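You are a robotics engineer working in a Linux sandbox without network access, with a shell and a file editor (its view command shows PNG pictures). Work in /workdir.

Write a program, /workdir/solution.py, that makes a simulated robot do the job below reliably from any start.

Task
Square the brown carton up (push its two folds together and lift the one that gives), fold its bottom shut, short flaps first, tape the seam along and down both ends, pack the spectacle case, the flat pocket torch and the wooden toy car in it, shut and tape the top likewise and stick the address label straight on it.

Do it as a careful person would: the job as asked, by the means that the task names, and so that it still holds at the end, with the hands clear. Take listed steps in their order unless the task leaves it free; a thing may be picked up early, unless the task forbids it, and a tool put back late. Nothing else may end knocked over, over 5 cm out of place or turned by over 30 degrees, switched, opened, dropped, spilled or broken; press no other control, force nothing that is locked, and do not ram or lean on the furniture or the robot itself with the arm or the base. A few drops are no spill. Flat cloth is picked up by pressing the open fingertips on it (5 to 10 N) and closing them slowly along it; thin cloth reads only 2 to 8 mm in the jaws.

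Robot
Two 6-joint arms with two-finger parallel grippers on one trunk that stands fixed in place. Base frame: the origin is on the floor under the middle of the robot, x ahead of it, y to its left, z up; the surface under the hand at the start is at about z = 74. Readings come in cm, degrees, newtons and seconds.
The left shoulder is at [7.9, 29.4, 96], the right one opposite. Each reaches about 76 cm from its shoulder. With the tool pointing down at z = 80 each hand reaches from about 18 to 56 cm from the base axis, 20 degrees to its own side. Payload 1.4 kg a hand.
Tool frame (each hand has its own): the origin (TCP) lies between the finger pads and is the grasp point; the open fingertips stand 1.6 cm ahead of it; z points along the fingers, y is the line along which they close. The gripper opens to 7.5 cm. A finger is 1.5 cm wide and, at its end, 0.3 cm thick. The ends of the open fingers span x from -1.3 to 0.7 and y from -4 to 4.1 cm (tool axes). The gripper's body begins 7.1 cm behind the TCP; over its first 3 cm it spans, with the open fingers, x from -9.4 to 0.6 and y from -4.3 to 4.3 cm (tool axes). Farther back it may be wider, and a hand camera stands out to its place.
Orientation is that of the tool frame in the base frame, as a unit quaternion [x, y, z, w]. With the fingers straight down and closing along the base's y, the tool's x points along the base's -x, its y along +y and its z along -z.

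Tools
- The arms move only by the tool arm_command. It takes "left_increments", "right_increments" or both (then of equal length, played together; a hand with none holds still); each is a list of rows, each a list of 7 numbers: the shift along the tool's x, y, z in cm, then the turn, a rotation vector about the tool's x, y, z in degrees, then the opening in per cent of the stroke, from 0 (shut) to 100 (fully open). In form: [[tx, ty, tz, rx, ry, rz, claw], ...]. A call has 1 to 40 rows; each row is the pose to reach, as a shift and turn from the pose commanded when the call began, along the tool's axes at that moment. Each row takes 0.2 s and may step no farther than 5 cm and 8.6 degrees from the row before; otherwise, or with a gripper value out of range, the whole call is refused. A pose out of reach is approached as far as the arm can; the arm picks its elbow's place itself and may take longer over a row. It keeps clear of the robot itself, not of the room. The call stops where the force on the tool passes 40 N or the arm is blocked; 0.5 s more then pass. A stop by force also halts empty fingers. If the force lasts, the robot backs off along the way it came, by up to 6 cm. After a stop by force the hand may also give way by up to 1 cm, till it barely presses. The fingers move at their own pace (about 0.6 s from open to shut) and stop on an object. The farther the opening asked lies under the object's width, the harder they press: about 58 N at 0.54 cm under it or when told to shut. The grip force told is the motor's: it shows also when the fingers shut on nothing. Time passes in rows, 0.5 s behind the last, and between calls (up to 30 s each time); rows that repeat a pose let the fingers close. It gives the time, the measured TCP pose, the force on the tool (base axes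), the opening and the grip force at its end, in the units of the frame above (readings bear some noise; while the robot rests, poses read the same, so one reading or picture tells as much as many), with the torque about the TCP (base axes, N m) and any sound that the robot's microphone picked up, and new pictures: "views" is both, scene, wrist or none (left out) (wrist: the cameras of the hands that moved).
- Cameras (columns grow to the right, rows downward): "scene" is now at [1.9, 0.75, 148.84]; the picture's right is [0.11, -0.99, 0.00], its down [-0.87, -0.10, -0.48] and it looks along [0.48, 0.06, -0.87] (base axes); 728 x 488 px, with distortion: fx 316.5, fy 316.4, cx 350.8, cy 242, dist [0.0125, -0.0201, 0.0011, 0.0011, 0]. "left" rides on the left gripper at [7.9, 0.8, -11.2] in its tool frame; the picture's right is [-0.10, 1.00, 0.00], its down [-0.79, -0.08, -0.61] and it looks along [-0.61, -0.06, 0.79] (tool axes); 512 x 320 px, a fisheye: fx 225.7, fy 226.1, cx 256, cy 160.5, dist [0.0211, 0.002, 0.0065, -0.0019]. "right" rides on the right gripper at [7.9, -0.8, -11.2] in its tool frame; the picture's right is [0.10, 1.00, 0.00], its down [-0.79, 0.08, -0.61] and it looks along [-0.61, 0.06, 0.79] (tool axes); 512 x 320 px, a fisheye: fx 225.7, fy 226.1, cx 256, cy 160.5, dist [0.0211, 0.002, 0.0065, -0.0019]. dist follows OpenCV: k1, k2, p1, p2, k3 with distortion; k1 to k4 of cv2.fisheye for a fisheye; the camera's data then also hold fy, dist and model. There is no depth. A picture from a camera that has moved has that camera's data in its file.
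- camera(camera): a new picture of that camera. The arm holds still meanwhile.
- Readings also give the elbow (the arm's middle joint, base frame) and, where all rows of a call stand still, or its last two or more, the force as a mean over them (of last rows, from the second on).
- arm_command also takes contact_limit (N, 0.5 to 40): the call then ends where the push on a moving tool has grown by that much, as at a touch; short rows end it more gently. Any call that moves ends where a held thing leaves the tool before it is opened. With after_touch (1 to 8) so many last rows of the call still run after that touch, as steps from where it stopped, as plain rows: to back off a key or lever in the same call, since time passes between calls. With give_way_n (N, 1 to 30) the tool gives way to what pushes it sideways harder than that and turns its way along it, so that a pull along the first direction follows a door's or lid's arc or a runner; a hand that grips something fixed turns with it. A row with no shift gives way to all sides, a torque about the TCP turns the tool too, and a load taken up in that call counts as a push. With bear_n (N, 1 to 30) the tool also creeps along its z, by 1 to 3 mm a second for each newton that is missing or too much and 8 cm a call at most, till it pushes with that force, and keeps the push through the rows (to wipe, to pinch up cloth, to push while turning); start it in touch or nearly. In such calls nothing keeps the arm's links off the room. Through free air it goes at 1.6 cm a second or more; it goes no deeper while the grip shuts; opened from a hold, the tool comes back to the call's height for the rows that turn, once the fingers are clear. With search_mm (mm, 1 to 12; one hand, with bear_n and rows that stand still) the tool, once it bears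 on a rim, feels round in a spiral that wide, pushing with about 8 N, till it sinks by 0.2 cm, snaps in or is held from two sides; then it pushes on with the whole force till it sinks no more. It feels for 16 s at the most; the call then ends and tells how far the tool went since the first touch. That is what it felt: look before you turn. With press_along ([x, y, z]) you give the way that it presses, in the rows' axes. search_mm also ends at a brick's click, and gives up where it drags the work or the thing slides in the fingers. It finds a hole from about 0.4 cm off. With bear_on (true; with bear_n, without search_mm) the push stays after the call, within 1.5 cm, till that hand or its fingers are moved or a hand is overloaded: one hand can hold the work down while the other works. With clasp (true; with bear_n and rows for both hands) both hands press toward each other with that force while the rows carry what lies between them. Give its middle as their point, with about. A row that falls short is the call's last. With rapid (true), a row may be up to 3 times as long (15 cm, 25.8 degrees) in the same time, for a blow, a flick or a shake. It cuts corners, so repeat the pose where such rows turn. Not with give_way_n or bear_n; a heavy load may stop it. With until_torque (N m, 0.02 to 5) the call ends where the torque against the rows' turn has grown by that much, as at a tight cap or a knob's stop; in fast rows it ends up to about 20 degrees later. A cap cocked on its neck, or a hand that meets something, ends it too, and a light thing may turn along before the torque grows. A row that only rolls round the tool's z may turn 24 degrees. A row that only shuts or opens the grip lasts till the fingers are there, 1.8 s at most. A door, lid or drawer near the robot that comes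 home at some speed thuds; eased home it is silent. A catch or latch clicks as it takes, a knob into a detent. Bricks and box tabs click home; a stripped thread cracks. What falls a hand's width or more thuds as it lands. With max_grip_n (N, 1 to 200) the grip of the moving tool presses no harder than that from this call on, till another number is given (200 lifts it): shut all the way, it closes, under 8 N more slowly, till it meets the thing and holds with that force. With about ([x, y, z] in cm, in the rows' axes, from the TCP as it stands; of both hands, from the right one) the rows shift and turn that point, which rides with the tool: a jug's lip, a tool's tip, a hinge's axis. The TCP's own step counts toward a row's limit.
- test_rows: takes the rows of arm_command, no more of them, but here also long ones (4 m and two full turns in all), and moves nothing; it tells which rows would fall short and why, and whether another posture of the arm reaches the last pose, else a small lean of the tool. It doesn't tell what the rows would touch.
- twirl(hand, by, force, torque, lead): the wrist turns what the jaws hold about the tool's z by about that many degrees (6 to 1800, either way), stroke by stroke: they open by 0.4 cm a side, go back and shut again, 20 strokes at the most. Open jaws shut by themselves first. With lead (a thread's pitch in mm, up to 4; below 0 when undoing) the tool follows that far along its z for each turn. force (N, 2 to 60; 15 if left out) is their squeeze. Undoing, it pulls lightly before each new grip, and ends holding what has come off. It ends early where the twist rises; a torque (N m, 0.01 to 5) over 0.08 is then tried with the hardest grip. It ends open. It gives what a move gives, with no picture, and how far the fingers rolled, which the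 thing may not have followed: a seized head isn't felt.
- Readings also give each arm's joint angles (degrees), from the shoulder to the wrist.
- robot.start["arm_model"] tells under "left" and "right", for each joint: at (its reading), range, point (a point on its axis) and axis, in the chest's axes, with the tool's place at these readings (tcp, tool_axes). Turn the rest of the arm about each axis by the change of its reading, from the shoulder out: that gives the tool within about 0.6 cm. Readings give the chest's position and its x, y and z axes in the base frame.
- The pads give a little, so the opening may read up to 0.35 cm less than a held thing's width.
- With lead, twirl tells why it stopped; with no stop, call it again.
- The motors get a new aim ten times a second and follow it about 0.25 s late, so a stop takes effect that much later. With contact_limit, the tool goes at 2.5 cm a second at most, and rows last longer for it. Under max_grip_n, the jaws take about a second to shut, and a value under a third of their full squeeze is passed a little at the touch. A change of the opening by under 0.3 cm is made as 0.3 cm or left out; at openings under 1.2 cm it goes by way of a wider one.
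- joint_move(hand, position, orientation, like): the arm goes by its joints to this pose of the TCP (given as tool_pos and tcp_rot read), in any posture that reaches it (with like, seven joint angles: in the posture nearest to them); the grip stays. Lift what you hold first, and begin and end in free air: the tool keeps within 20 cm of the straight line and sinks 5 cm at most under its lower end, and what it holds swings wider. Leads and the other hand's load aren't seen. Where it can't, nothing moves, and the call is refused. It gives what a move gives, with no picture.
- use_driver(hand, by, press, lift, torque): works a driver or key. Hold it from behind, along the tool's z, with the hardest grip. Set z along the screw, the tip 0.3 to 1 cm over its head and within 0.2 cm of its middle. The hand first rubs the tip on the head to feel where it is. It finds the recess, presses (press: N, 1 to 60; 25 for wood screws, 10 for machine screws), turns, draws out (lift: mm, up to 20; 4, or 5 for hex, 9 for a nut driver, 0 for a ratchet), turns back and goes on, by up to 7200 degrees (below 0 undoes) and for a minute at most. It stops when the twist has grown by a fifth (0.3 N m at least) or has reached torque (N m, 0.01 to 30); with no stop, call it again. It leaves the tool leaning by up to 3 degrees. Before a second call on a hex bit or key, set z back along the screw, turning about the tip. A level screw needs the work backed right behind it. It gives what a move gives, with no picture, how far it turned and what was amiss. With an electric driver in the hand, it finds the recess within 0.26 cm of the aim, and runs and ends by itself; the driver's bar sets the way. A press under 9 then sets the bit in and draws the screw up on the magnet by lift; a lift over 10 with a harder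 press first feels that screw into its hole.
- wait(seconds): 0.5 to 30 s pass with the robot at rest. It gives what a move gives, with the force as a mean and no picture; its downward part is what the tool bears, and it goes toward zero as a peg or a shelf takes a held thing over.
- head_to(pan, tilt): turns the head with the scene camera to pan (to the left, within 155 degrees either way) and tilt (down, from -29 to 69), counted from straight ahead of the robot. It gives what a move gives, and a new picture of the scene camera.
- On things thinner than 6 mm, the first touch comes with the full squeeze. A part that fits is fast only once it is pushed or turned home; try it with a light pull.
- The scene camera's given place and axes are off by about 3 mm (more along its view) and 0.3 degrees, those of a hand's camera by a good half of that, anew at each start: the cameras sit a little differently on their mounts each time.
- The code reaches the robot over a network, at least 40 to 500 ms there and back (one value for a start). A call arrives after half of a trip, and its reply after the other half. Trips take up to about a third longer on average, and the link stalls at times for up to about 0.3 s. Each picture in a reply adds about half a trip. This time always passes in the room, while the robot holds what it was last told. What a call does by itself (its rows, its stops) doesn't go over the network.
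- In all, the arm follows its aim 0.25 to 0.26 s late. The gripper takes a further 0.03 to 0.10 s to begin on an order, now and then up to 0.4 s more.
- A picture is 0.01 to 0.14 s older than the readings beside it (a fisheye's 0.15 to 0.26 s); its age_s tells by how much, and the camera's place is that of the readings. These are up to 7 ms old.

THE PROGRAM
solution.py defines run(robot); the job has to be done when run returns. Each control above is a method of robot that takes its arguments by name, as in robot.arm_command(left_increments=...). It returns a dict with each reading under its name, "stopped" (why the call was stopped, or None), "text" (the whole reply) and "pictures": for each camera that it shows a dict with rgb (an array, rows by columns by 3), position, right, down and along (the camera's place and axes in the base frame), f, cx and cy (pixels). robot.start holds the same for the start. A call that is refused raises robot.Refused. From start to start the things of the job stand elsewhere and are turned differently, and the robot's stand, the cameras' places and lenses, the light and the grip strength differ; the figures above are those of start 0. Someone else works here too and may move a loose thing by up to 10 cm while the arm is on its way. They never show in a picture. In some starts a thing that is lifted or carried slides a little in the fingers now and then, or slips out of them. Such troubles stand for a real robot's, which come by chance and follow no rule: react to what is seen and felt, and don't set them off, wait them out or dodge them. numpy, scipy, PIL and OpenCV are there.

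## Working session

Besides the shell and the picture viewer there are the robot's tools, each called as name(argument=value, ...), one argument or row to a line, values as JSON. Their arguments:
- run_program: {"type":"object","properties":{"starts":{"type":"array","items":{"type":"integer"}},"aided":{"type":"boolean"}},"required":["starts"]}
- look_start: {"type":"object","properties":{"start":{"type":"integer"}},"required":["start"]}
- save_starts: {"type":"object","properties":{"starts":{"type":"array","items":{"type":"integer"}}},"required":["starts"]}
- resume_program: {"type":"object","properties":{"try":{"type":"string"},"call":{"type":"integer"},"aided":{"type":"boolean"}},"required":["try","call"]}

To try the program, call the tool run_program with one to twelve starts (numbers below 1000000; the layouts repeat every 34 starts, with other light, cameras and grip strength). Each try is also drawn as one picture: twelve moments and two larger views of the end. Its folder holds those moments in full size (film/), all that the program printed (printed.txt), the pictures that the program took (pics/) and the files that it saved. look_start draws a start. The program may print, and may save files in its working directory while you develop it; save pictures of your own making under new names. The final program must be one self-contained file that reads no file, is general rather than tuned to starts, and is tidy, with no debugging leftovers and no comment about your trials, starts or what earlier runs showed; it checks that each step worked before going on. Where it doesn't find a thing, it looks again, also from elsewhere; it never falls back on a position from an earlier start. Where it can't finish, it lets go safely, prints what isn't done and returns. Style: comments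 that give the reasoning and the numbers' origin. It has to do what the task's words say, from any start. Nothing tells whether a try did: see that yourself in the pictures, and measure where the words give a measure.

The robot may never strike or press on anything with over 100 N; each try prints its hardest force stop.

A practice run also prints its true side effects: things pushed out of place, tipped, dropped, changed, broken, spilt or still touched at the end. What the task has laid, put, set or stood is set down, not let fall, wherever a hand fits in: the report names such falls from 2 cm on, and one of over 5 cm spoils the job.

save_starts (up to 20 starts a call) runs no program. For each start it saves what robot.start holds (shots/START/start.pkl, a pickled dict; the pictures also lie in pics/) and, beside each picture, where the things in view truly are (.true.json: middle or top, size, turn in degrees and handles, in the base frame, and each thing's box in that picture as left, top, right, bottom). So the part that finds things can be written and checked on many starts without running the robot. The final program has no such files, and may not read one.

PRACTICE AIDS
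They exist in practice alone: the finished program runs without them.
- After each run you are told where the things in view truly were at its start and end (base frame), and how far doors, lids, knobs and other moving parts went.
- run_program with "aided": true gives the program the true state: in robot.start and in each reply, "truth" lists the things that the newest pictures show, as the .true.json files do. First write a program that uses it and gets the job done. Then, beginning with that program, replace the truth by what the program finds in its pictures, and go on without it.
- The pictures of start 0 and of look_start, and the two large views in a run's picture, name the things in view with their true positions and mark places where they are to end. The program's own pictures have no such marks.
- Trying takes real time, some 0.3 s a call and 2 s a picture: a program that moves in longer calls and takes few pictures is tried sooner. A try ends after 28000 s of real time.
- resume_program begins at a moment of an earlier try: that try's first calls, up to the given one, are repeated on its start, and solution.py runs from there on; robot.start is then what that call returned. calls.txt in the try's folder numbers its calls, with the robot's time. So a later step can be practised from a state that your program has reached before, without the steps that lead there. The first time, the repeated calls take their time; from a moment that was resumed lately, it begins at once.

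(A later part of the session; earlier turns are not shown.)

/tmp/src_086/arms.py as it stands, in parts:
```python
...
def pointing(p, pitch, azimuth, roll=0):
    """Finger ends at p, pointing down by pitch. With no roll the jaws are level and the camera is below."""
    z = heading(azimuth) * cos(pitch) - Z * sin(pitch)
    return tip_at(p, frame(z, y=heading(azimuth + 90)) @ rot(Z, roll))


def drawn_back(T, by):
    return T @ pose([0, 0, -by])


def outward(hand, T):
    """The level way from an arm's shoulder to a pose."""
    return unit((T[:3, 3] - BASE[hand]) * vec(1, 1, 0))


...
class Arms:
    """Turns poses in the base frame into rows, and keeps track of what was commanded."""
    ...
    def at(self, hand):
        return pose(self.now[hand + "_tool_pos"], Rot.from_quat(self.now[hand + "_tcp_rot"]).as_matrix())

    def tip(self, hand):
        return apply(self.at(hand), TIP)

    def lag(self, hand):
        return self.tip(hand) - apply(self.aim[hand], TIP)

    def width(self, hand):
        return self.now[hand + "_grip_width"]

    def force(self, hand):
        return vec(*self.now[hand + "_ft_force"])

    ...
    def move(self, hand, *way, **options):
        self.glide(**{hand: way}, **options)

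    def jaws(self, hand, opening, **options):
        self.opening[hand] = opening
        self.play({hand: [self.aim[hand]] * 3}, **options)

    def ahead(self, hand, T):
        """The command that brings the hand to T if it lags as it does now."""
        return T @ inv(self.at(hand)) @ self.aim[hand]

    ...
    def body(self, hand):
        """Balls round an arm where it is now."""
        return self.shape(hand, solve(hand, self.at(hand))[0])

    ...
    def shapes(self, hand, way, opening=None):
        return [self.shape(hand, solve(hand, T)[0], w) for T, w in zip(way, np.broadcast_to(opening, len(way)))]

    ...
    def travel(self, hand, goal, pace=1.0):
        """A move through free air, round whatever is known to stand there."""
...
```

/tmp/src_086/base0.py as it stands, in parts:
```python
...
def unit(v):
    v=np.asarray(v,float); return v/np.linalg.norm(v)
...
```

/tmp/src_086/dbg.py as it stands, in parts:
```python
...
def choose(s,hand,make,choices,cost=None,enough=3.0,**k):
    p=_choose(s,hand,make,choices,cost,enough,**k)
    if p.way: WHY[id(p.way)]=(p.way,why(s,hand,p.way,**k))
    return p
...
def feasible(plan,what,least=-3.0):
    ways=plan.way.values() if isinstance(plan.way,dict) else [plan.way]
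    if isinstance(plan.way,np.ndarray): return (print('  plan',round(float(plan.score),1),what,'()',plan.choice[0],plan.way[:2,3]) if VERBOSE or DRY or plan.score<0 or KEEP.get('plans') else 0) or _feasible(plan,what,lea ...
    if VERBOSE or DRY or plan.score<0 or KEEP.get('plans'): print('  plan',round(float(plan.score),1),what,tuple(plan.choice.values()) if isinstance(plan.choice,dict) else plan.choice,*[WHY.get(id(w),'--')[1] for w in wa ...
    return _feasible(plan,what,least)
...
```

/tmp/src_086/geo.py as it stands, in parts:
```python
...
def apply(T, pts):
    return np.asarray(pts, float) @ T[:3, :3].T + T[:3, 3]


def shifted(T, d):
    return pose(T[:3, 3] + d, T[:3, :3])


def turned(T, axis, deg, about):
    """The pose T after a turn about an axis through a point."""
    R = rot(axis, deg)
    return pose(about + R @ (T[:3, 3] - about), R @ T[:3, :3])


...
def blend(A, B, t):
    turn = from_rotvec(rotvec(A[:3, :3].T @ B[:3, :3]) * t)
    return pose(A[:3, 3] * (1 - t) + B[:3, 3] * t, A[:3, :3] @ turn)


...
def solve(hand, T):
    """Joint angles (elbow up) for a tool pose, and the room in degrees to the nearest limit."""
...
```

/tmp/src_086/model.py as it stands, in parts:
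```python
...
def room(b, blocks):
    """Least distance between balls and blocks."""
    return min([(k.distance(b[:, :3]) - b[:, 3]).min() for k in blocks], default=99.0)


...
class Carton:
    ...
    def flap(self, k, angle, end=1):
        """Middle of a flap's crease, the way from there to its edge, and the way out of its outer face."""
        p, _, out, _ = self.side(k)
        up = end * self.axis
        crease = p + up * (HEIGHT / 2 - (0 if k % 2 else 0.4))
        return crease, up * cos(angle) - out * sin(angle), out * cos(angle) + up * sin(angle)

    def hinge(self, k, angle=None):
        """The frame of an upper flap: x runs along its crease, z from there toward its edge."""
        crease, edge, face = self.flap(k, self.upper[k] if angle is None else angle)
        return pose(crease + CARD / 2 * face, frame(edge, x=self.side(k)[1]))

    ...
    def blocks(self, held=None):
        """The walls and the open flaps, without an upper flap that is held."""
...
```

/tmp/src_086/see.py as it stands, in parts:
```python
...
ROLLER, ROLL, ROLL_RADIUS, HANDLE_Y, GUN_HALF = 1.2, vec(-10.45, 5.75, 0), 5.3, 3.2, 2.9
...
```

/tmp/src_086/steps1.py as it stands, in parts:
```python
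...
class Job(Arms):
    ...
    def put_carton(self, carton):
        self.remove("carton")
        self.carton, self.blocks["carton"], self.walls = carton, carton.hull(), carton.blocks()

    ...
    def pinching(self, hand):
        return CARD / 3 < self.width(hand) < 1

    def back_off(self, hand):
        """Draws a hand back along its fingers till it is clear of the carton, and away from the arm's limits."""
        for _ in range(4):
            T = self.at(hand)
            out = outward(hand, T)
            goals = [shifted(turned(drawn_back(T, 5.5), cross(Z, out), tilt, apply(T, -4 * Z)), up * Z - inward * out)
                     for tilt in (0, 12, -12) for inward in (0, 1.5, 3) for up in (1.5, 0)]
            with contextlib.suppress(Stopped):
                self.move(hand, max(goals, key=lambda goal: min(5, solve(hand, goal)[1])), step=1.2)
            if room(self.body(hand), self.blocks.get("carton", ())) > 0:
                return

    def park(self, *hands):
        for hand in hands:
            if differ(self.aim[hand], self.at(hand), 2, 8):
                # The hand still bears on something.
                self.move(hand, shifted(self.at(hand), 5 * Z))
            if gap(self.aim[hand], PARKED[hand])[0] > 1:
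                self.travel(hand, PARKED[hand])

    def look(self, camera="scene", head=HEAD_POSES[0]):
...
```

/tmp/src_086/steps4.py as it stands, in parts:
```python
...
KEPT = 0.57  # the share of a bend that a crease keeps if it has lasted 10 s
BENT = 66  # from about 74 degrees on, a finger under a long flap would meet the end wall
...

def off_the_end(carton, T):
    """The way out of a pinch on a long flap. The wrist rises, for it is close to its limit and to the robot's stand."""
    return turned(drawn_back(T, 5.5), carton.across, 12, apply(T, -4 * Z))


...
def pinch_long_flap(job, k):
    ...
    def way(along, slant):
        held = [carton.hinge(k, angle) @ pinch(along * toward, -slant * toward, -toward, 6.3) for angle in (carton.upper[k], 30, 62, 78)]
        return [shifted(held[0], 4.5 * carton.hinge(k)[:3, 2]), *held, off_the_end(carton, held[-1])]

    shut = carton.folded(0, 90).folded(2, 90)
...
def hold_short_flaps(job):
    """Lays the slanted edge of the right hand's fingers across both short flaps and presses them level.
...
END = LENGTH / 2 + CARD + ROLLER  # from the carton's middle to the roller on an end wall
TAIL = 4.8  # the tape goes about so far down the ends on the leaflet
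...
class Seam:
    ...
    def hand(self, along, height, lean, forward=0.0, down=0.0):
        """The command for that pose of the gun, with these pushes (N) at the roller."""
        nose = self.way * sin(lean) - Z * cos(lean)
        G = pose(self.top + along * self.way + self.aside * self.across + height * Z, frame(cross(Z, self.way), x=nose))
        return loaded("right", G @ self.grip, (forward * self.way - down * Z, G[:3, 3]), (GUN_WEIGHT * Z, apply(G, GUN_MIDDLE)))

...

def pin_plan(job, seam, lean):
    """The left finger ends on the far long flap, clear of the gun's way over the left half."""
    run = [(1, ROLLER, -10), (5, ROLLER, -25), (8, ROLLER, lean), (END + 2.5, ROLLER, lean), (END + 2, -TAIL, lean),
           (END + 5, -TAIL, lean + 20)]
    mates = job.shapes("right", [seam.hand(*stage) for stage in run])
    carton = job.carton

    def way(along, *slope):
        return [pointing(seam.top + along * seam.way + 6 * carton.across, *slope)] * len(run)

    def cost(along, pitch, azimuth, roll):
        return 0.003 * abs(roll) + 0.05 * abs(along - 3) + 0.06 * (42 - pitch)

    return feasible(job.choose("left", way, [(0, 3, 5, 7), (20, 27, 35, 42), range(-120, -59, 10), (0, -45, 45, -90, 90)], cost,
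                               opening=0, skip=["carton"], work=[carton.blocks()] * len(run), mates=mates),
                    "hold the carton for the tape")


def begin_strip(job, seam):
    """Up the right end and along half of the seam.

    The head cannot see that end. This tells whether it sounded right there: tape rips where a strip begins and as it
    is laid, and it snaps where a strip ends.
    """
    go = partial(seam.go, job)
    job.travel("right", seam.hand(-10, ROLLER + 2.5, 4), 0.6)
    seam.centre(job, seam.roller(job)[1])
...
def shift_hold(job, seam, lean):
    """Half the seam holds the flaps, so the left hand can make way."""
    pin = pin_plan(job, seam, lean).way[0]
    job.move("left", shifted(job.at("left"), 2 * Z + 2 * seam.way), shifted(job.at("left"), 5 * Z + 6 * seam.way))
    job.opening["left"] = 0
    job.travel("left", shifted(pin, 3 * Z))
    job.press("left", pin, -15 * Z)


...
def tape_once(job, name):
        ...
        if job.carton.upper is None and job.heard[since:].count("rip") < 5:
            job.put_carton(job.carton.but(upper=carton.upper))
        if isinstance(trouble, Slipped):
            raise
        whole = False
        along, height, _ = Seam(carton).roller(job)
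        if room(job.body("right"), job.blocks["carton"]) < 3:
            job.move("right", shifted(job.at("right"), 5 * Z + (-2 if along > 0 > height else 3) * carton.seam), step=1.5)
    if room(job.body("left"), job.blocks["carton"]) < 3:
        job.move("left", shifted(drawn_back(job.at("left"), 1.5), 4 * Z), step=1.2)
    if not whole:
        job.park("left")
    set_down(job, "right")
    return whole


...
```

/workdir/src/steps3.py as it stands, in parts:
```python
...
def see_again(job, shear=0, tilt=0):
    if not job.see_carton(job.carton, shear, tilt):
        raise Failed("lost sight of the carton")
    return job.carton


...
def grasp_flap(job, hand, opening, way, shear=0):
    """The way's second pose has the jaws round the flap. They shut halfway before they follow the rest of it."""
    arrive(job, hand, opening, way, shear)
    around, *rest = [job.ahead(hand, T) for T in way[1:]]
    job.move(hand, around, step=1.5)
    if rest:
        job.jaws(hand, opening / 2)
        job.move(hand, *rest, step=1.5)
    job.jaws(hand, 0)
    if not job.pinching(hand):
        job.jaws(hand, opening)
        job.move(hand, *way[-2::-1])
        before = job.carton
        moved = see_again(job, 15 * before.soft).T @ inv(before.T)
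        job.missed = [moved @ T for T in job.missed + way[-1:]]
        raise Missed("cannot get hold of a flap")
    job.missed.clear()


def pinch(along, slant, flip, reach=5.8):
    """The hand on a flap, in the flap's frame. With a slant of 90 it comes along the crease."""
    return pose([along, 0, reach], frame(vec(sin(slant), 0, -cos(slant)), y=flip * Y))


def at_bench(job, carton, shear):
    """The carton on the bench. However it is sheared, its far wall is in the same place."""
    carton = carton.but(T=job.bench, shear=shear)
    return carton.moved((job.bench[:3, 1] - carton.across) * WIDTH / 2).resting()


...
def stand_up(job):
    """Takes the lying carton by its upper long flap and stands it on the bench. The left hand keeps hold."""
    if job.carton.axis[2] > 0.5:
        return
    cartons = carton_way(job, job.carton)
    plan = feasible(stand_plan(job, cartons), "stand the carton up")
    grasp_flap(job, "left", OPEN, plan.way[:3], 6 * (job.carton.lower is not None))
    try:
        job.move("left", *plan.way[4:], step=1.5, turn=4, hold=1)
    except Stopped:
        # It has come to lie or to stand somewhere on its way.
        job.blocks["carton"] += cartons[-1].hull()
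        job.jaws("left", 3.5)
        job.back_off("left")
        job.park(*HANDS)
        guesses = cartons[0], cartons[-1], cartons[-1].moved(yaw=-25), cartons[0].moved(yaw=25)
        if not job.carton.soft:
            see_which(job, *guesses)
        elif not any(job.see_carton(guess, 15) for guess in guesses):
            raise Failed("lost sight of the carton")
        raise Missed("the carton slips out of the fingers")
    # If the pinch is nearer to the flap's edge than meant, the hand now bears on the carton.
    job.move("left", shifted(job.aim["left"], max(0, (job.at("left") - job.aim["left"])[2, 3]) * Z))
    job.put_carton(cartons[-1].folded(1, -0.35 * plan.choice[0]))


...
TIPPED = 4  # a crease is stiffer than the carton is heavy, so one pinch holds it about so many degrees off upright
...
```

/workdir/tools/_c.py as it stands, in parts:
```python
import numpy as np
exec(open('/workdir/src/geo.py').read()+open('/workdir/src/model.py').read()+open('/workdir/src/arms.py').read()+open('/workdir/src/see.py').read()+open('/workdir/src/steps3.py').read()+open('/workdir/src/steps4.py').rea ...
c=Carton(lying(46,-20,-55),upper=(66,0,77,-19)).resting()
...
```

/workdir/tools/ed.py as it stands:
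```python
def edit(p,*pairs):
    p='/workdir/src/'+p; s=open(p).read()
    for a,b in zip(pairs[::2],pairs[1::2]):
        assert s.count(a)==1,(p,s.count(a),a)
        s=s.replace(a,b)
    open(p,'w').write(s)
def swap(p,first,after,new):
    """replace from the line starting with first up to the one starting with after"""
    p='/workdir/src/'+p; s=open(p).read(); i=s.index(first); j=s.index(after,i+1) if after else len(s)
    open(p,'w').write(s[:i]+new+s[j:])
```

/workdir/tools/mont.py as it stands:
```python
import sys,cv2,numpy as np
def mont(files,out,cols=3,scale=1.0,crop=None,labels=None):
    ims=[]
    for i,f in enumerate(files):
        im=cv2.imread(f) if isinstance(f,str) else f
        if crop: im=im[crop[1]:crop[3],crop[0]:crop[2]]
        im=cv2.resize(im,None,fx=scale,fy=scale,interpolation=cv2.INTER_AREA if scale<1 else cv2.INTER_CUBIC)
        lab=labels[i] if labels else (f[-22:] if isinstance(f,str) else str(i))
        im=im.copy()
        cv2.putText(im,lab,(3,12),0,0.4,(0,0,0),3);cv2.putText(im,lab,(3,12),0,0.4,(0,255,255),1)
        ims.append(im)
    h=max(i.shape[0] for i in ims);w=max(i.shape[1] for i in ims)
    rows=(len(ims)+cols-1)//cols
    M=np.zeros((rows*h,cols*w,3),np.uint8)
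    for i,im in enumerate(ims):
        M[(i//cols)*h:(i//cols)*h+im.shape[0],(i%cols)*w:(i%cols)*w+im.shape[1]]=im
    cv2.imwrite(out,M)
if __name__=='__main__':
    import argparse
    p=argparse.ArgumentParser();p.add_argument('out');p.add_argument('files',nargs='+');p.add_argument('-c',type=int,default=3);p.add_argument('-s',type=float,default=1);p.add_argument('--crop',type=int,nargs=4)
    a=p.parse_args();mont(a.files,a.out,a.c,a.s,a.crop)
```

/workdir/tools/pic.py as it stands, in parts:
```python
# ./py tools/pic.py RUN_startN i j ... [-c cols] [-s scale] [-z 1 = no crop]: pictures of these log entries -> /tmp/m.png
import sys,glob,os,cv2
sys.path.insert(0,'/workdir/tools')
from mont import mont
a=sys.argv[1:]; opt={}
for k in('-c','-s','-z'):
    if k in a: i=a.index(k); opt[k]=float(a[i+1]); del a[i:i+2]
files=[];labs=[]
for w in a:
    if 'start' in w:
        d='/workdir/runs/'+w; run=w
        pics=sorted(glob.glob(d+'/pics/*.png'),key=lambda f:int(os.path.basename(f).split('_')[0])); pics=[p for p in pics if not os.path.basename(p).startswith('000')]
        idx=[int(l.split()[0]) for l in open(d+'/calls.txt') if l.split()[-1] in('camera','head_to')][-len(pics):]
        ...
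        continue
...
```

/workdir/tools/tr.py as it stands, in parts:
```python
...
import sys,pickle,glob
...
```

```bash
cd /workdir; cat > /tmp/e.py <<'E'
exec(open('/workdir/tools/ed.py').read())
edit('steps3.py','''    job.jaws(hand, 0)
    if not job.pinching(hand):
        job.jaws(hand, opening)
''','''    job.jaws(hand, 0)
    for _ in range(2):
        if job.width(hand) > 1:
            # The hand is deeper than it reads, and a finger has caught the next flap too.
            job.jaws(hand, job.width(hand) + 0.8)
            job.move(hand, shifted(job.aim[hand], unit(way[0][:3, 3] - way[1][:3, 3])), step=1)
            job.jaws(hand, 0)
    if not job.pinching(hand):
        job.jaws(hand, opening)
''')
edit('steps4.py','''def off_the_end(carton, T):
    """The way out of a pinch on a long flap. The wrist rises, for it is close to its limit and to the robot's stand."""
    return turned(drawn_back(T, 5.5), carton.across, 12, apply(T, -4 * Z))
''','''def off_the_corner(carton, k, T):
    """The way out of a pinch on a bent long flap. The wrist rises, for it is close to its limit and to the robot's stand."""
    return shifted(turned(drawn_back(T, 5.5), carton.across, 12, apply(T, -4 * Z)), 3 * carton.hinge(k, KEPT * BENT)[:3, 2])
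''','''        held = [carton.hinge(k, angle) @ pinch(along * toward, -slant * toward, -toward, 6.3) for angle in (carton.upper[k], 30, 62, 78)]
        return [shifted(held[0], 4.5 * carton.hinge(k)[:3, 2]), *held, off_the_end(carton, held[-1])]
''','''        grip = pinch(along * toward, -slant * toward, -toward, 6.3)
        held = [carton.hinge(k, angle) @ grip for angle in (carton.upper[k], KEPT * BENT, BENT - 4, BENT + 8)]
        return [shifted(held[0], 4.5 * carton.hinge(k)[:3, 2]), *held, off_the_corner(carton, k, held[1])]
''','''    job.jaws("left", 3.5)
    job.move("left", off_the_end(job.carton, job.aim["left"]), step=1.2, turn=3)
    job.park("left")
''','''    # A hand that still strained at the flap would spring aside as it opens, and then drag the carton along.
    job.move("left", job.at("left"))
    job.jaws("left", 4.5)
    job.move("left", off_the_corner(job.carton, k, job.aim["left"]), step=1.2, turn=3)
    for _ in range(2):
        if room(job.body("left"), see_again(job, tilt=TIPPED).blocks()) > 0.5:
            break
        job.jaws("left", 6)
        job.move("left", shifted(job.aim["left"], 4 * job.carton.hinge(k)[:3, 2]), step=1.2)
    job.park("left")
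''')
swap('steps4.py','def pin_plan(','def begin_strip(','''def pin_plan(job, seam, lean):
    """The left finger ends on the far long flap, clear of the gun's way over the left half. That is at the end of the
    arm's reach, so they come down slantwise."""
    run = [(1, ROLLER, -10), (5, ROLLER, -25), (8, ROLLER, lean), (END + 2.5, ROLLER, lean), (END + 2, -TAIL, lean),
           (END + 5, -TAIL, lean + 20)]
    mates = job.shapes("right", [seam.hand(*stage) for stage in run[:1] + run])
    carton = job.carton

    def way(along, aside, *slope):
        pin = pointing(seam.top + along * seam.way + aside * carton.across, *slope)
        return [shifted(pin, 4.5 * Z - 2.5 * outward("left", pin))] + [pin] * len(run)

    def cost(along, aside, pitch, azimuth, roll):
        return 0.003 * abs(roll) + 0.05 * abs(along - 3) + 0.06 * (42 - pitch) + 0.5 * abs(aside - 6)

    choices = [(0, 3, 5, 7, 9), (6, 5, 6.7), (20, 27, 35, 42), range(-120, -59, 10), (0, -45, 45, -90, 90)]
    return feasible(job.choose("left", way, choices, cost, 1.5, opening=0, skip=["carton"], work=[carton.blocks()] * len(mates),
                               mates=mates), "hold the carton for the tape", -6)


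''')
edit('steps4.py','''    pin = pin_plan(job, seam, lean).way[0]
''','''    lead, pin = pin_plan(job, seam, lean).way[:2]
''','''    job.travel("left", shifted(pin, 3 * Z))
''','''    job.travel("left", lead)
    job.move("left", job.ahead("left", shifted(pin, 1.5 * Z)), step=1.2)
''','''    if room(job.body("left"), job.blocks["carton"]) < 3:
        job.move("left", shifted(drawn_back(job.at("left"), 1.5), 4 * Z), step=1.2)
''','''    if room(job.body("left"), job.blocks["carton"]) < 3:
        job.back_off("left")
''')
edit('steps1.py','''                self.move(hand, max(goals, key=lambda goal: min(5, solve(hand, goal)[1])), step=1.2)''',
'''                self.move(hand, T, max(goals, key=lambda goal: min(5, solve(hand, goal)[1])), step=1.2)''')
E
python3 /tmp/e.py; grep -n "off_the_end" src/steps*.py; ./build e40; sed -n 109,116p src/dbg.py | cut -c1-400; time LIM=0 ./py tools/dry.py -v 8 2>&1 | grep -i "hold the carton\|by its end\|margin\|trouble\|done" | cut -c1-200
```

```text
def dry_patch():
    def roller(s,job):
        p=(job.aim['right']@inv(s.grip))[:3,3]-s.top; a,z=p@s.way,p[2]
        f=sys._getframe(1).f_locals.get('stages',[(0,3)])[-1]; a,z=f[0],f[1]
        return (END,-1,0) if a>END-.5 and z>0 else (a+2*(a<-10),1.2,0) if z>1.1 else (END*np.sign(a),z,0)
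    Arms.press=lambda s,h,T,f:s.move(h,T); Seam.centre=lambda *a:0; Squeeze.slack=lambda s:-1.2; Seam.roller=roller; _d=draw_tape; Sight0=type('S',(),dict(mask=lambda s,*a:np.zeros((2,2),bool),draw=lambda s,*a:np.ones((2,2)))); _l=Job.look; Job.look=lambda s,*a,**k:(_l(s,*a,**k),Sight0())[1]
    Job.review=lambda s,sight:True; globals().update(see_which=lambda job,*g:job.put_carton(g[1]) or job.park(*HANDS),flap_left_up=lambda job:0,flaps_ahead=lambda job:job.carton,seam_gapes=lambda job:False,see_label=lambda job,place:place); globals().update(shows_inside=lambda job,name:True,tape_shows=lambda job:True,draw_tape=lambda job:_d(job) or True)
def where(e):
   plan 2.0 take a long flap by its end (9.0, 90) l work5/ball19@3=3.8
   plan 1.6 take a long flap by its end (9.4, 90) l work4/ball8@3=2.0
   plan 0.9 hold the carton for the tape (7, 6, 42, -100, -45) l mate@2=1.2
   !! margin 304 left -2.8 [-38.  67. -76.  57. -19.   7.] off_flap
   plan 1.5 take a long flap by its end (9.0, 90) l q3=-80@4=1.5
   plan 0.7 take a long flap by its end (9.0, 90) l own@1=0.7
   plan 0.9 hold the carton for the tape (7, 6, 42, -90, -45) l mate@6=1.3
   plan 2.0 hold the carton (35, 0) l work2/ball5@1=5.5
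   == done #676 t1511 cpu38
real	0m39.238s
user	0m38.556s
sys	0m0.103s
```

```bash
cd /workdir; cat src/e50.py; cat > src/e51.py <<'E'
TRACE=1
def main(job):
    _m=job.move
    def move(hand,*way,**k):
        if hand=='right' and len(way)==3:
            T0=job.aim['right']; pts=[way[0],way[1]]+[blend(way[1],way[2],t) for t in (.25,.5,.75,1)]
            for T in pts:
                try: _m(hand,T,step=1.2,hold=1)
                except Stopped as e: print('STOP',e); break
                finally:
                    job.look(); job.look('left'); print(len(LOG),job.tip('right').round(1),job.lag('right').round(1),job.force('right').round(),'L',job.lag('left').round(1),job.force('left').round(),job.width('left'))
        else: _m(hand,*way,**k)
    job.move=move
    hold_short_flaps(job)
E
./build e51 086_start190 262
```

```text
TRACE=2
def main(job):
    KEEP['plans']=True
    shut_end(job)
    ready_gun(job); slide_to(job, taping_place(job), 2.2, 4)
    press_long_flaps(job); see(job)resume try 086_start190 call 262 (logidx 262)
```

resume_program(
  try="086_start190",
  call=262,
  aided=true,
)

```text
start 190: the program ran to its end; ended at 520 s after 3 calls; force stops 0; side effects: lost carton back bottom is still touched; picture: runs/087_start190/film.png
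truly, at the start (base frame, cm): brown carton middle [47.2, -10.7, 74.2], turned -68.0 degrees; spectacle case middle [44.3, 32.7, 75.7], turned 171.0 degrees; brown carton inside top [43.0, -12.4, 82.3], turned -68.0 degrees; flat pocket torch middle [54.4, 11.1, 75.5], turned 143.0 degrees; wooden toy car middle [40.5, 12.3, 75.9], turned 93.0 degrees; address label middle [67.2, 21.6, 81.5], turned -82.0 degrees; brown carton left bottom flap middle [37.9, -11.2, 74.8], turned to 0.0 degrees (shut 90.0, open 0.0); brown carton front bottom flap middle [38.7, -14.2, 74.2], turned to 0.0 degrees (shut 90.0, open 0.0); brown carton left wall middle [46.0, -7.9, 74.8], turned to 2.0 degrees (shut 90.0, open 0.0); brown carton back bottom flap middle [44.8, -29.0, 75.1], turned to 0.0 degrees (shut 90.0, open 0.0); label feeder middle [69.8, 22.0, 77.7], turned -82.0 degrees; brown carton left top flap middle [54.1, -4.6, 74.8], turned to 0.0 degrees (shut 90.0, open 0.0); brown carton front top flap middle [55.6, -7.2, 74.2], turned to 0.0 degrees (shut 90.0, open 0.0); brown carton back wall middle [53.3, -25.5, 75.1], turned to 178.0 degrees (shut 90.0, open 0.0); brown carton back top flap middle [61.7, -22.0, 75.1], turned to 0.0 degrees (shut 90.0, open 0.0)
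truly, at the end (base frame, cm): brown carton middle [38.6, -26.8, 87.2], turned -57.0 degrees; spectacle case middle [44.3, 32.7, 75.7], turned 171.0 degrees; brown carton inside top [45.5, -22.3, 91.6], turned -57.0 degrees; flat pocket torch middle [54.4, 11.1, 75.5], turned 143.0 degrees; wooden toy car middle [40.5, 12.3, 75.9], turned 93.0 degrees; address label middle [67.2, 21.6, 81.5], turned -82.0 degrees; brown carton back bottom flap middle [52.4, -17.8, 96.3], turned to -1.6 degrees (shut 90.0, open 0.0); brown carton left bottom flap middle [41.1, -15.6, 94.4], turned to 50.8 degrees (shut 90.0, open 0.0); brown carton front bottom flap middle [37.7, -27.4, 96.1], turned to -15.2 degrees (shut 90.0, open 0.0); brown carton back wall middle [52.4, -17.9, 87.2], turned to 90.3 degrees (shut 90.0, open 0.0); brown carton left wall middle [39.4, -13.0, 87.1], turned to 89.7 degrees (shut 90.0, open 0.0); brown carton right bottom flap middle [50.0, -29.3, 94.7], turned to 44.7 degrees (shut 90.0, open 0.0); brown carton back top flap middle [52.3, -17.9, 78.0], turned to 1.1 degrees (shut 90.0, open 0.0); brown carton left top flap middle [39.3, -12.9, 78.4], turned to -1.2 degrees (shut 90.0, open 0.0); brown carton front top flap middle [38.6, -26.8, 78.0], turned to -0.7 degrees (shut 90.0, open 0.0); carton leaflet middle [81.8, -17.3, 87.3], turned -100.0 degrees
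truly, parts that move: brown carton left bottom flap turns from 90 (shut) to 0 (open) degrees: 0 at the start, -3.7 to 89.3 on the way, 50.8 at the end; brown carton front bottom flap turns from 90 (shut) to 0 (open) degrees: 0 at the start, -36.3 to 3 on the way, -15.2 at the end; brown carton left wall turns from 90 (shut) to 0 (open) degrees: 2 at the start, 2 to 127.8 on the way, 89.7 at the end; brown carton back bottom flap turns from 90 (shut) to 0 (open) degrees: 0 at the start, -14.7 to 1.8 on the way, -1.6 at the end; brown carton left top flap turns from 90 (shut) to 0 (open) degrees: 0 at the start, -1.5 to 0 on the way, -1.2 at the end; brown carton front top flap turns from 90 (shut) to 0 (open) degrees: 0 at the start, -2.4 to 2.9 on the way, -0.7 at the end; brown carton back wall turns from 90 (shut) to 0 (open) degrees: 178 at the start, 52.2 to 178 on the way, 90.3 at the end; brown carton back top flap turns from 90 (shut) to 0 (open) degrees: 0 at the start, -0.3 to 2 on the way, 1.1 at the end
```

```bash
cd /workdir; cat runs/087_start190/printed.txt | cut -c1-200; cat runs/087_start190/calls.txt | tail -5; sed -n 119,128p src/dbg.py | cut -c1-300
```

```text
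  plan -0.7 hold the short flaps (8, 20, 2) r mate@1=-0.0
FAILED AttributeError("Can't get local object 'main.<locals>.move'") ['hold_short_flaps:2280', 'travel:688', 'snapshot:3190']
                                                                                                                                                                                                        
260 502.0 s camera
261 503.1 s arm_command
262 512.0 s arm_command
263 516.7 s arm_command
264 519.7 s head_to
def finish():
    pickle.dump(LOG,open('log.pkl','wb')); print(' '*2600)
def run(robot):
    job=Job(robot)
    try: main(job)
    except SystemExit: pass
    except Exception as e:
        print('FAILED',repr(e),[f'{f.name}:{f.lineno}' for f in traceback.extract_tb(e.__traceback__)[2:] if f.name not in('g','repeated','feasible','play','glide','move')]); KEEP['failed']=repr(e)
    if not DRY: job.call('head_to',pan=150,tilt=-20); finish()
def probe(job,tag=''):
```

```bash
cd /workdir; sed -n 258,266p runs/086_start190/calls.txt; cat > src/e51.py <<'E'
TRACE=1
_m=Arms.move
def move(job,hand,*way,**k):
    if hand=='right' and len(way)==3:
        pts=[way[0],way[1]]+[blend(way[1],way[2],t) for t in (.25,.5,.75,1)]
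        for T in pts:
            try: _m(job,hand,T,step=1.2,hold=1)
            except Stopped as e: print('STOP',e); break
            finally:
                job.look(); job.look('left'); print(len(LOG),job.tip('right').round(1),job.lag('right').round(1),job.force('right').round(),'L',job.lag('left').round(1),job.force('left').round(),job.width('left'))
    else: _m(job,hand,*way,**k)
Arms.move=move
def main(job):
    KEEP['plans']=True
    job.put_carton(at_bench(job, job.carton, 90))
    hold_short_flaps(job)
E
./build e51 086_start190 262
```

```text
258 500.8 s arm_command
259 501.9 s arm_command
260 502.0 s camera
261 503.1 s arm_command
262 512.0 s arm_command
263 516.0 s arm_command
264 518.9 s arm_command
265 520.3 s arm_command
266 521.9 s arm_commandresume try 086_start190 call 262 (logidx 262)
```

resume_program(
  try="086_start190",
  call=262,
  aided=true,
)

```text
start 190: the program ran to its end; ended at 520 s after 3 calls; force stops 0; side effects: lost carton back bottom is still touched; picture: runs/088_start190/film.png
truly, at the start (base frame, cm): brown carton middle [47.2, -10.7, 74.2], turned -68.0 degrees; spectacle case middle [44.3, 32.7, 75.7], turned 171.0 degrees; brown carton inside top [43.0, -12.4, 82.3], turned -68.0 degrees; flat pocket torch middle [54.4, 11.1, 75.5], turned 143.0 degrees; wooden toy car middle [40.5, 12.3, 75.9], turned 93.0 degrees; address label middle [67.2, 21.6, 81.5], turned -82.0 degrees; brown carton left bottom flap middle [37.9, -11.2, 74.8], turned to 0.0 degrees (shut 90.0, open 0.0); brown carton front bottom flap middle [38.7, -14.2, 74.2], turned to 0.0 degrees (shut 90.0, open 0.0); brown carton left wall middle [46.0, -7.9, 74.8], turned to 2.0 degrees (shut 90.0, open 0.0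); brown carton back bottom flap middle [44.8, -29.0, 75.1], turned to 0.0 degrees (shut 90.0, open 0.0); label feeder middle [69.8, 22.0, 77.7], turned -82.0 degrees; brown carton left top flap middle [54.1, -4.6, 74.8], turned to 0.0 degrees (shut 90.0, open 0.0); brown carton front top flap middle [55.6, -7.2, 74.2], turned to 0.0 degrees (shut 90.0, open 0.0); brown carton back wall middle [53.3, -25.5, 75.1], turned to 178.0 degrees (shut 90.0, open 0.0); brown carton back top flap middle [61.7, -22.0, 75.1], turned to 0.0 degrees (shut 90.0, open 0.0)
truly, at the end (base frame, cm): brown carton middle [38.6, -26.8, 87.2], turned -57.0 degrees; spectacle case middle [44.3, 32.7, 75.7], turned 171.0 degrees; brown carton inside top [45.5, -22.3, 91.6], turned -57.0 degrees; flat pocket torch middle [54.4, 11.1, 75.5], turned 143.0 degrees; wooden toy car middle [40.5, 12.3, 75.9], turned 93.0 degrees; address label middle [67.2, 21.6, 81.5], turned -82.0 degrees; brown carton back bottom flap middle [52.4, -17.8, 96.3], turned to -1.5 degrees (shut 90.0, open 0.0); brown carton left bottom flap middle [41.1, -15.6, 94.4], turned to 50.8 degrees (shut 90.0, open 0.0); brown carton front bottom flap middle [37.7, -27.4, 96.1], turned to -15.2 degrees (shut 90.0, open 0.0); brown carton back wall middle [52.4, -17.9, 87.2], turned to 90.3 degrees (shut 90.0, open 0.0); brown carton left wall middle [39.4, -13.0, 87.1], turned to 89.7 degrees (shut 90.0, open 0.0); brown carton right bottom flap middle [50.0, -29.3, 94.7], turned to 44.7 degrees (shut 90.0, open 0.0); brown carton right wall middle [51.6, -31.7, 87.2], turned to 89.7 degrees (shut 90.0, open 0.0); brown carton back top flap middle [52.3, -17.9, 78.0], turned to 1.1 degrees (shut 90.0, open 0.0); brown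 carton left top flap middle [39.3, -12.9, 78.4], turned to -1.2 degrees (shut 90.0, open 0.0); carton leaflet middle [81.8, -17.3, 87.3], turned -100.0 degrees
truly, parts that move: brown carton left bottom flap turns from 90 (shut) to 0 (open) degrees: 0 at the start, 0 to 50.8 on the way, 50.8 at the end; brown carton front bottom flap turns from 90 (shut) to 0 (open) degrees: 0 at the start, -15.2 to 0 on the way, -15.2 at the end; brown carton left wall turns from 90 (shut) to 0 (open) degrees: 2 at the start, 2 to 89.7 on the way, 89.7 at the end; brown carton back bottom flap turns from 90 (shut) to 0 (open) degrees: 0 at the start, -1.6 to 0 on the way, -1.5 at the end; brown carton left top flap turns from 90 (shut) to 0 (open) degrees: 0 at the start, -1.2 to 0 on the way, -1.2 at the end; brown carton front top flap turns from 90 (shut) to 0 (open) degrees: 0 at the start, -0.7 to 0 on the way, -0.6 at the end; brown carton back wall turns from 90 (shut) to 0 (open) degrees: 178 at the start, 90.3 to 178 on the way, 90.3 at the end; brown carton back top flap turns from 90 (shut) to 0 (open) degrees: 0 at the start, 0 to 1.2 on the way, 1.1 at the end
```

```bash
cd /workdir; cat runs/088_start190/printed.txt | cut -c1-200; sed -n 1,52p src/dbg.py | cut -c1-260; cat build
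```

```text
  plan -0.1 hold the short flaps (8, 0, 3) r mate@1=0.1
#1 t517 r [ 41.2 -34.3 105.7] e [-4.1 -7.4  1.2] 9 F [2. 0. 0.] w 0.0  right hand out of reach, approached as far as the arm can: row 19 (row 19: joint 6 at its end (1 is at the shoulder); short by 0.
FAILED Failed('the robot refused a call: row 1 steps farther than a row can; nothing moved') ['hold_short_flaps:2280', 'travel:688', 'call:511']
                                                                                                                                                                                                        

import pickle, json, time, os, sys, itertools, traceback
np.set_printoptions(precision=1, suppress=True, linewidth=170)
VERBOSE=False; DRY=False; TRUTH={}; LOG=[]; KEEP={}; RESUME=None; JOB=[]
def snapshot(s): return pickle.dumps(({k:v for k,v in vars(s).items() if k not in('robot','now')},KEEP)) if False else pickle.dumps((plain({k:v for k,v in vars(s).items() if k not in('robot','now','random')}),plain(KEEP)))
def plain(v):
    if isinstance(v,Block): return ('#B',v.T,v.half*2)
    if isinstance(v,Carton): return ('#C',v.T,v.shear,v.upper,v.lower)
    if isinstance(v,dict): return {k:plain(x) for k,x in v.items()}
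    if isinstance(v,list): return [plain(x) for x in v]
    return v
def unplain(v):
    if isinstance(v,tuple) and v and isinstance(v[0],str) and v[0] in('#B','#C'): return (Block if v[0]=='#B' else Carton)(*v[1:])
    if isinstance(v,dict): return {k:unplain(x) for k,x in v.items()}
    if isinstance(v,list): return [unplain(x) for x in v]
    return v
_note=Arms.note
def note(s,r):
    if r.get('truth') and (r.get('pictures') or {}).get('scene') is not None:
        for k in [k for k,v in TRUTH.items() if 'now' in v]: del TRUTH[k]
    for t in r.get('truth') or []: TRUTH[t['name'].replace('brown carton ','')]=t
    LOG.append({k:v for k,v in r.items() if k!='pictures'})
    if 'heard:' in r.get('text',''):
        heard=r['text'].split('heard:')[1].split('\n')[0].strip()
        if heard.replace('rip','').strip(', ') not in('','nothing'): print('   heard',len(LOG)-1,heard[:60])
    return _note(s,r)
Arms.note=note
def mark(tag):
    s=JOB[0]; LOG[-1]['job']=snapshot(s); LOG[-1]['known']=dict(TRUTH); LOG[-1]['tag']=tag
    print(f"== {tag} #{len(LOG)-1} t{s.now['t']:.0f} cpu{time.process_time():.0f}")
_play=Arms.play
def play(s,paths,**k):
    for h,p in paths.items():
        m=min(solve(h,T)[1] for T in p)
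        if m<-1: print('  !! margin',len(LOG),h,round(m,1),solve(h,min(p,key=lambda T:solve(h,T)[1]))[0].round(),[f.name for f in traceback.extract_stack() if f.name not in('play','glide','move','jaws','follow','travel','settle')][-1])
    try: _play(s,paths,**k)
    finally:
        r=s.now; LOG[-1]['job']=snapshot(s)
        notes=[l for l in r['text'].split('\n') if l and not any(l.startswith(w) for w in('t:','left_','right_','chest','head pan','left joints allow','right joints allow','stops so far','heard'))]
        for h,p in paths.items():
            M=s.at(h); LOG[-1][h+'_cmd']=p[-1]
            if VERBOSE or r['stopped'] or notes: print(f"#{len(LOG)-1} t{r['t']:.0f} {h[0]}",M[:3,3].round(1),'e',(M[:3,3]-p[-1][:3,3]).round(1),round(gap(M,p[-1])[1]),'F',s.force(h).round(),'w',s.width(h),(r['stopped'] or '')[:90],' | '.join(notes)[:140])
Arms.play=play
_init=Job.__init__
def init(s,robot):
    _init(s,robot); JOB[:]=[s]
    if RESUME:
        import base64,zlib
        R=pickle.loads(zlib.decompress(base64.b64decode(RESUME))); TRUTH.update(R['truth'])
        j,k=pickle.loads(R['job']); vars(s).update(unplain(j)); KEEP.update(unplain(k))
    LOG[-1].update(job=snapshot(s),known=dict(TRUTH))
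Job.__init__=init
#!/bin/bash
# ./build e9 [RUN CALL] -> dev solution (with the commanded state of that moment)
cd /workdir; (cat src/geo.py src/model.py src/arms.py src/see.py $(ls src/steps*.py 2>/dev/null) src/dbg.py src/$1.py; [ -n "$2" ] && python3 tools/resume.py $2 "$3") > solution.py; python3 -m py_compile solution.py
```

```bash
cd /workdir; sed -i '/put_carton(at_bench/d' src/e51.py; ./build e51 086_start190 263
```

```text
resume try 086_start190 call 263 (logidx 263)
```

resume_program(
  try="086_start190",
  call=263,
  aided=true,
)

```text
start 190: the program ran to its end; ended at 527 s after 18 calls; force stops 1, the hardest at 47 N; side effects: lost carton back bottom is still touched; lost carton left bottom is still touched; picture: runs/089_start190/film.png
truly, at the start (base frame, cm): brown carton middle [47.2, -10.7, 74.2], turned -68.0 degrees; spectacle case middle [44.3, 32.7, 75.7], turned 171.0 degrees; brown carton inside top [43.0, -12.4, 82.3], turned -68.0 degrees; flat pocket torch middle [54.4, 11.1, 75.5], turned 143.0 degrees; wooden toy car middle [40.5, 12.3, 75.9], turned 93.0 degrees; address label middle [67.2, 21.6, 81.5], turned -82.0 degrees; brown carton left bottom flap middle [37.9, -11.2, 74.8], turned to 0.0 degrees (shut 90.0, open 0.0); brown carton front bottom flap middle [38.7, -14.2, 74.2], turned to 0.0 degrees (shut 90.0, open 0.0); brown carton left wall middle [46.0, -7.9, 74.8], turned to 2.0 degrees (shut 90.0, open 0.0); brown carton back bottom flap middle [44.8, -29.0, 75.1], turned to 0.0 degrees (shut 90.0, open 0.0); label feeder middle [69.8, 22.0, 77.7], turned -82.0 degrees; brown carton left top flap middle [54.1, -4.6, 74.8], turned to 0.0 degrees (shut 90.0, open 0.0); brown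 carton front top flap middle [55.6, -7.2, 74.2], turned to 0.0 degrees (shut 90.0, open 0.0); brown carton back wall middle [53.3, -25.5, 75.1], turned to 178.0 degrees (shut 90.0, open 0.0); brown carton back top flap middle [61.7, -22.0, 75.1], turned to 0.0 degrees (shut 90.0, open 0.0)
truly, at the end (base frame, cm): brown carton middle [41.5, -28.3, 87.2], turned -52.0 degrees; spectacle case middle [44.3, 32.7, 75.7], turned 171.0 degrees; brown carton inside top [48.0, -23.2, 91.6], turned -52.0 degrees; wooden toy car middle [40.5, 12.3, 75.9], turned 93.0 degrees; address label middle [67.2, 21.6, 81.5], turned -82.0 degrees; brown carton right bottom flap middle [52.5, -29.4, 94.7], turned to 44.9 degrees (shut 90.0, open 0.0); brown carton front bottom flap middle [40.7, -28.9, 96.2], turned to -15.2 degrees (shut 90.0, open 0.0); brown carton back bottom flap middle [53.8, -17.0, 96.3], turned to -4.7 degrees (shut 90.0, open 0.0); brown carton left bottom flap middle [43.1, -16.5, 93.8], turned to 61.7 degrees (shut 90.0, open 0.0); brown carton back wall middle [53.5, -17.2, 87.2], turned to 85.2 degrees (shut 90.0, open 0.0); brown carton left wall middle [40.6, -13.9, 87.1], turned to 94.8 degrees (shut 90.0, open 0.0); brown carton front top flap middle [41.5, -28.3, 78.0], turned to -0.7 degrees (shut 90.0, open 0.0); brown carton back top flap middle [53.4, -17.3, 78.0], turned to 3.2 degrees (shut 90.0, open 0.0); brown carton left top flap middle [40.6, -13.9, 78.4], turned to -1.2 degrees (shut 90.0, open 0.0); carton leaflet middle [81.8, -17.3, 87.3], turned -100.0 degrees; blue tape gun middle [49.0, -61.4, 76.9], turned 22.0 degrees
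truly, parts that move: brown carton left bottom flap turns from 90 (shut) to 0 (open) degrees: 0 at the start, 0 to 61.7 on the way, 61.7 at the end; brown carton front bottom flap turns from 90 (shut) to 0 (open) degrees: 0 at the start, -15.2 to 0 on the way, -15.2 at the end; brown carton left wall turns from 90 (shut) to 0 (open) degrees: 2 at the start, 2 to 96.1 on the way, 94.8 at the end; brown carton back bottom flap turns from 90 (shut) to 0 (open) degrees: 0 at the start, -5 to 0 on the way, -4.7 at the end; brown carton left top flap turns from 90 (shut) to 0 (open) degrees: 0 at the start, -1.2 to 0 on the way, -1.2 at the end; brown carton front top flap turns from 90 (shut) to 0 (open) degrees: 0 at the start, -9.9 to 0 on the way, -0.7 at the end; brown carton back wall turns from 90 (shut) to 0 (open) degrees: 178 at the start, 83.8 to 178 on the way, 85.2 at the end; brown carton back top flap turns from 90 (shut) to 0 (open) degrees: 0 at the start, 0 to 8.4 on the way, 3.2 at the end
```

```bash
cd /workdir; cat runs/089_start190/printed.txt | cut -c1-200; ./py tools/tr.py 089_start190 0 40 | cut -c1-110
```

```text
  plan -0.1 hold the short flaps (8, 0, 3) r mate@1=0.1
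5 [ 45.9 -27.3  97.6] [-0.2 -0.1  0.1] [0. 1. 1.] L [ 0.  -0.   0.1] [0. 0. 0.] 0.27
8 [ 47.1 -28.5  96.5] [-0.2  0.3  0.7] [-12.   9.  16.] L [0.5 0.4 0.1] [ 4. -6.  0.] 0.29
11 [ 47.3 -28.5  96. ] [0.2 0.2 1.5] [-12.  12.  22.] L [0.7 0.4 0.1] [ 5. -6. -1.] 0.29
14 [ 47.7 -28.6  95.8] [0.9 0.1 2.5] [-16.  13.  30.] L [ 0.8  0.5 -0. ] [ 6. -8. -0.] 0.32
#14 t524 r [ 47.4 -28.1  97.7] e [1.2 0.  4.2] 8 F [-0. -0.  1.] w 0.0 stopped in row 2 (right hand): the force on the tool passed its limit at 47 N (the reading stopped in row 2 (right hand): the for
STOP a move was stopped in row 2 (right hand): the force on the tool passed its limit at 47 N (the readings are from after the stop); the commanded pose is now the measured one
17 [ 47.9 -28.7  96.3] [0. 0. 0.] [-0. -0.  1.] L [1.  0.7 0.1] [ 0. -2. -0.] 0.27
   TRUTH  [41.5, -28.3, 87.2] -52.0 90 walls 95 85 95 bot 62 45 -15 -5 top -1 1 -1 3
== hold_short_flaps #17 t524 cpu1
                                                                                                                                                                                                        
0 [38.6, -26.8, 87.2] -57.0 90 walls 90 90 90 bot 51 45 -15 -2 top -1 1 -1 1 
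3 [38.6, -26.8, 87.2] -57.0 90 walls 90 90 90 bot 51 45 -15 -2 top -1 1 -1 1 
4 [38.6, -26.8, 87.2] -57.0 90 walls 90 90 90 bot 51 45 -15 -2 top -1 1 -1 1 
6 [41.0, -28.6, 87.1] -53.0 90 walls 96 84 96 bot 51 53 -15 -4 top -1 1 -4 2 
7 [41.0, -28.6, 87.1] -53.0 90 walls 96 84 96 bot 51 53 -15 -4 top -1 1 -4 2 
9 [41.3, -28.6, 87.1] -52.0 90 walls 96 84 96 bot 52 52 -15 -4 top -1 1 -6 4 
10 [41.3, -28.6, 87.1] -52.0 90 walls 96 84 96 bot 52 52 -15 -4 top -1 1 -6 4 
12 [41.8, -28.6, 87.1] -51.0 90 walls 96 84 96 bot 54 50 -15 -5 top -1 1 -10 8 
13 [41.8, -28.6, 87.1] -51.0 90 walls 96 84 96 bot 54 50 -15 -5 top -1 1 -10 8 
15 [41.6, -28.3, 87.2] -52.0 90 walls 95 85 95 bot 61 45 -15 -5 top -1 1 -1 3 
16 [41.5, -28.3, 87.2] -52.0 90 walls 95 85 95 bot 62 45 -15 -5 top -1 1 -1 3 
17 [41.5, -28.3, 87.2] -52.0 90 walls 95 85 95 bot 62 45 -15 -5 top -1 1 -1 3 hold_short_flaps
18 [41.5, -28.3, 87.2] -52.0 90 walls 95 85 95 bot 62 45 -15 -5 top - 1 -1 3 
```

```bash
cd /workdir; echo 263 > runs/089_start190/offset; ./py tools/pic.py 089_start190 3 6 12 4 7 13 -c 3 -s 1.3
```

```text
(no output)
```

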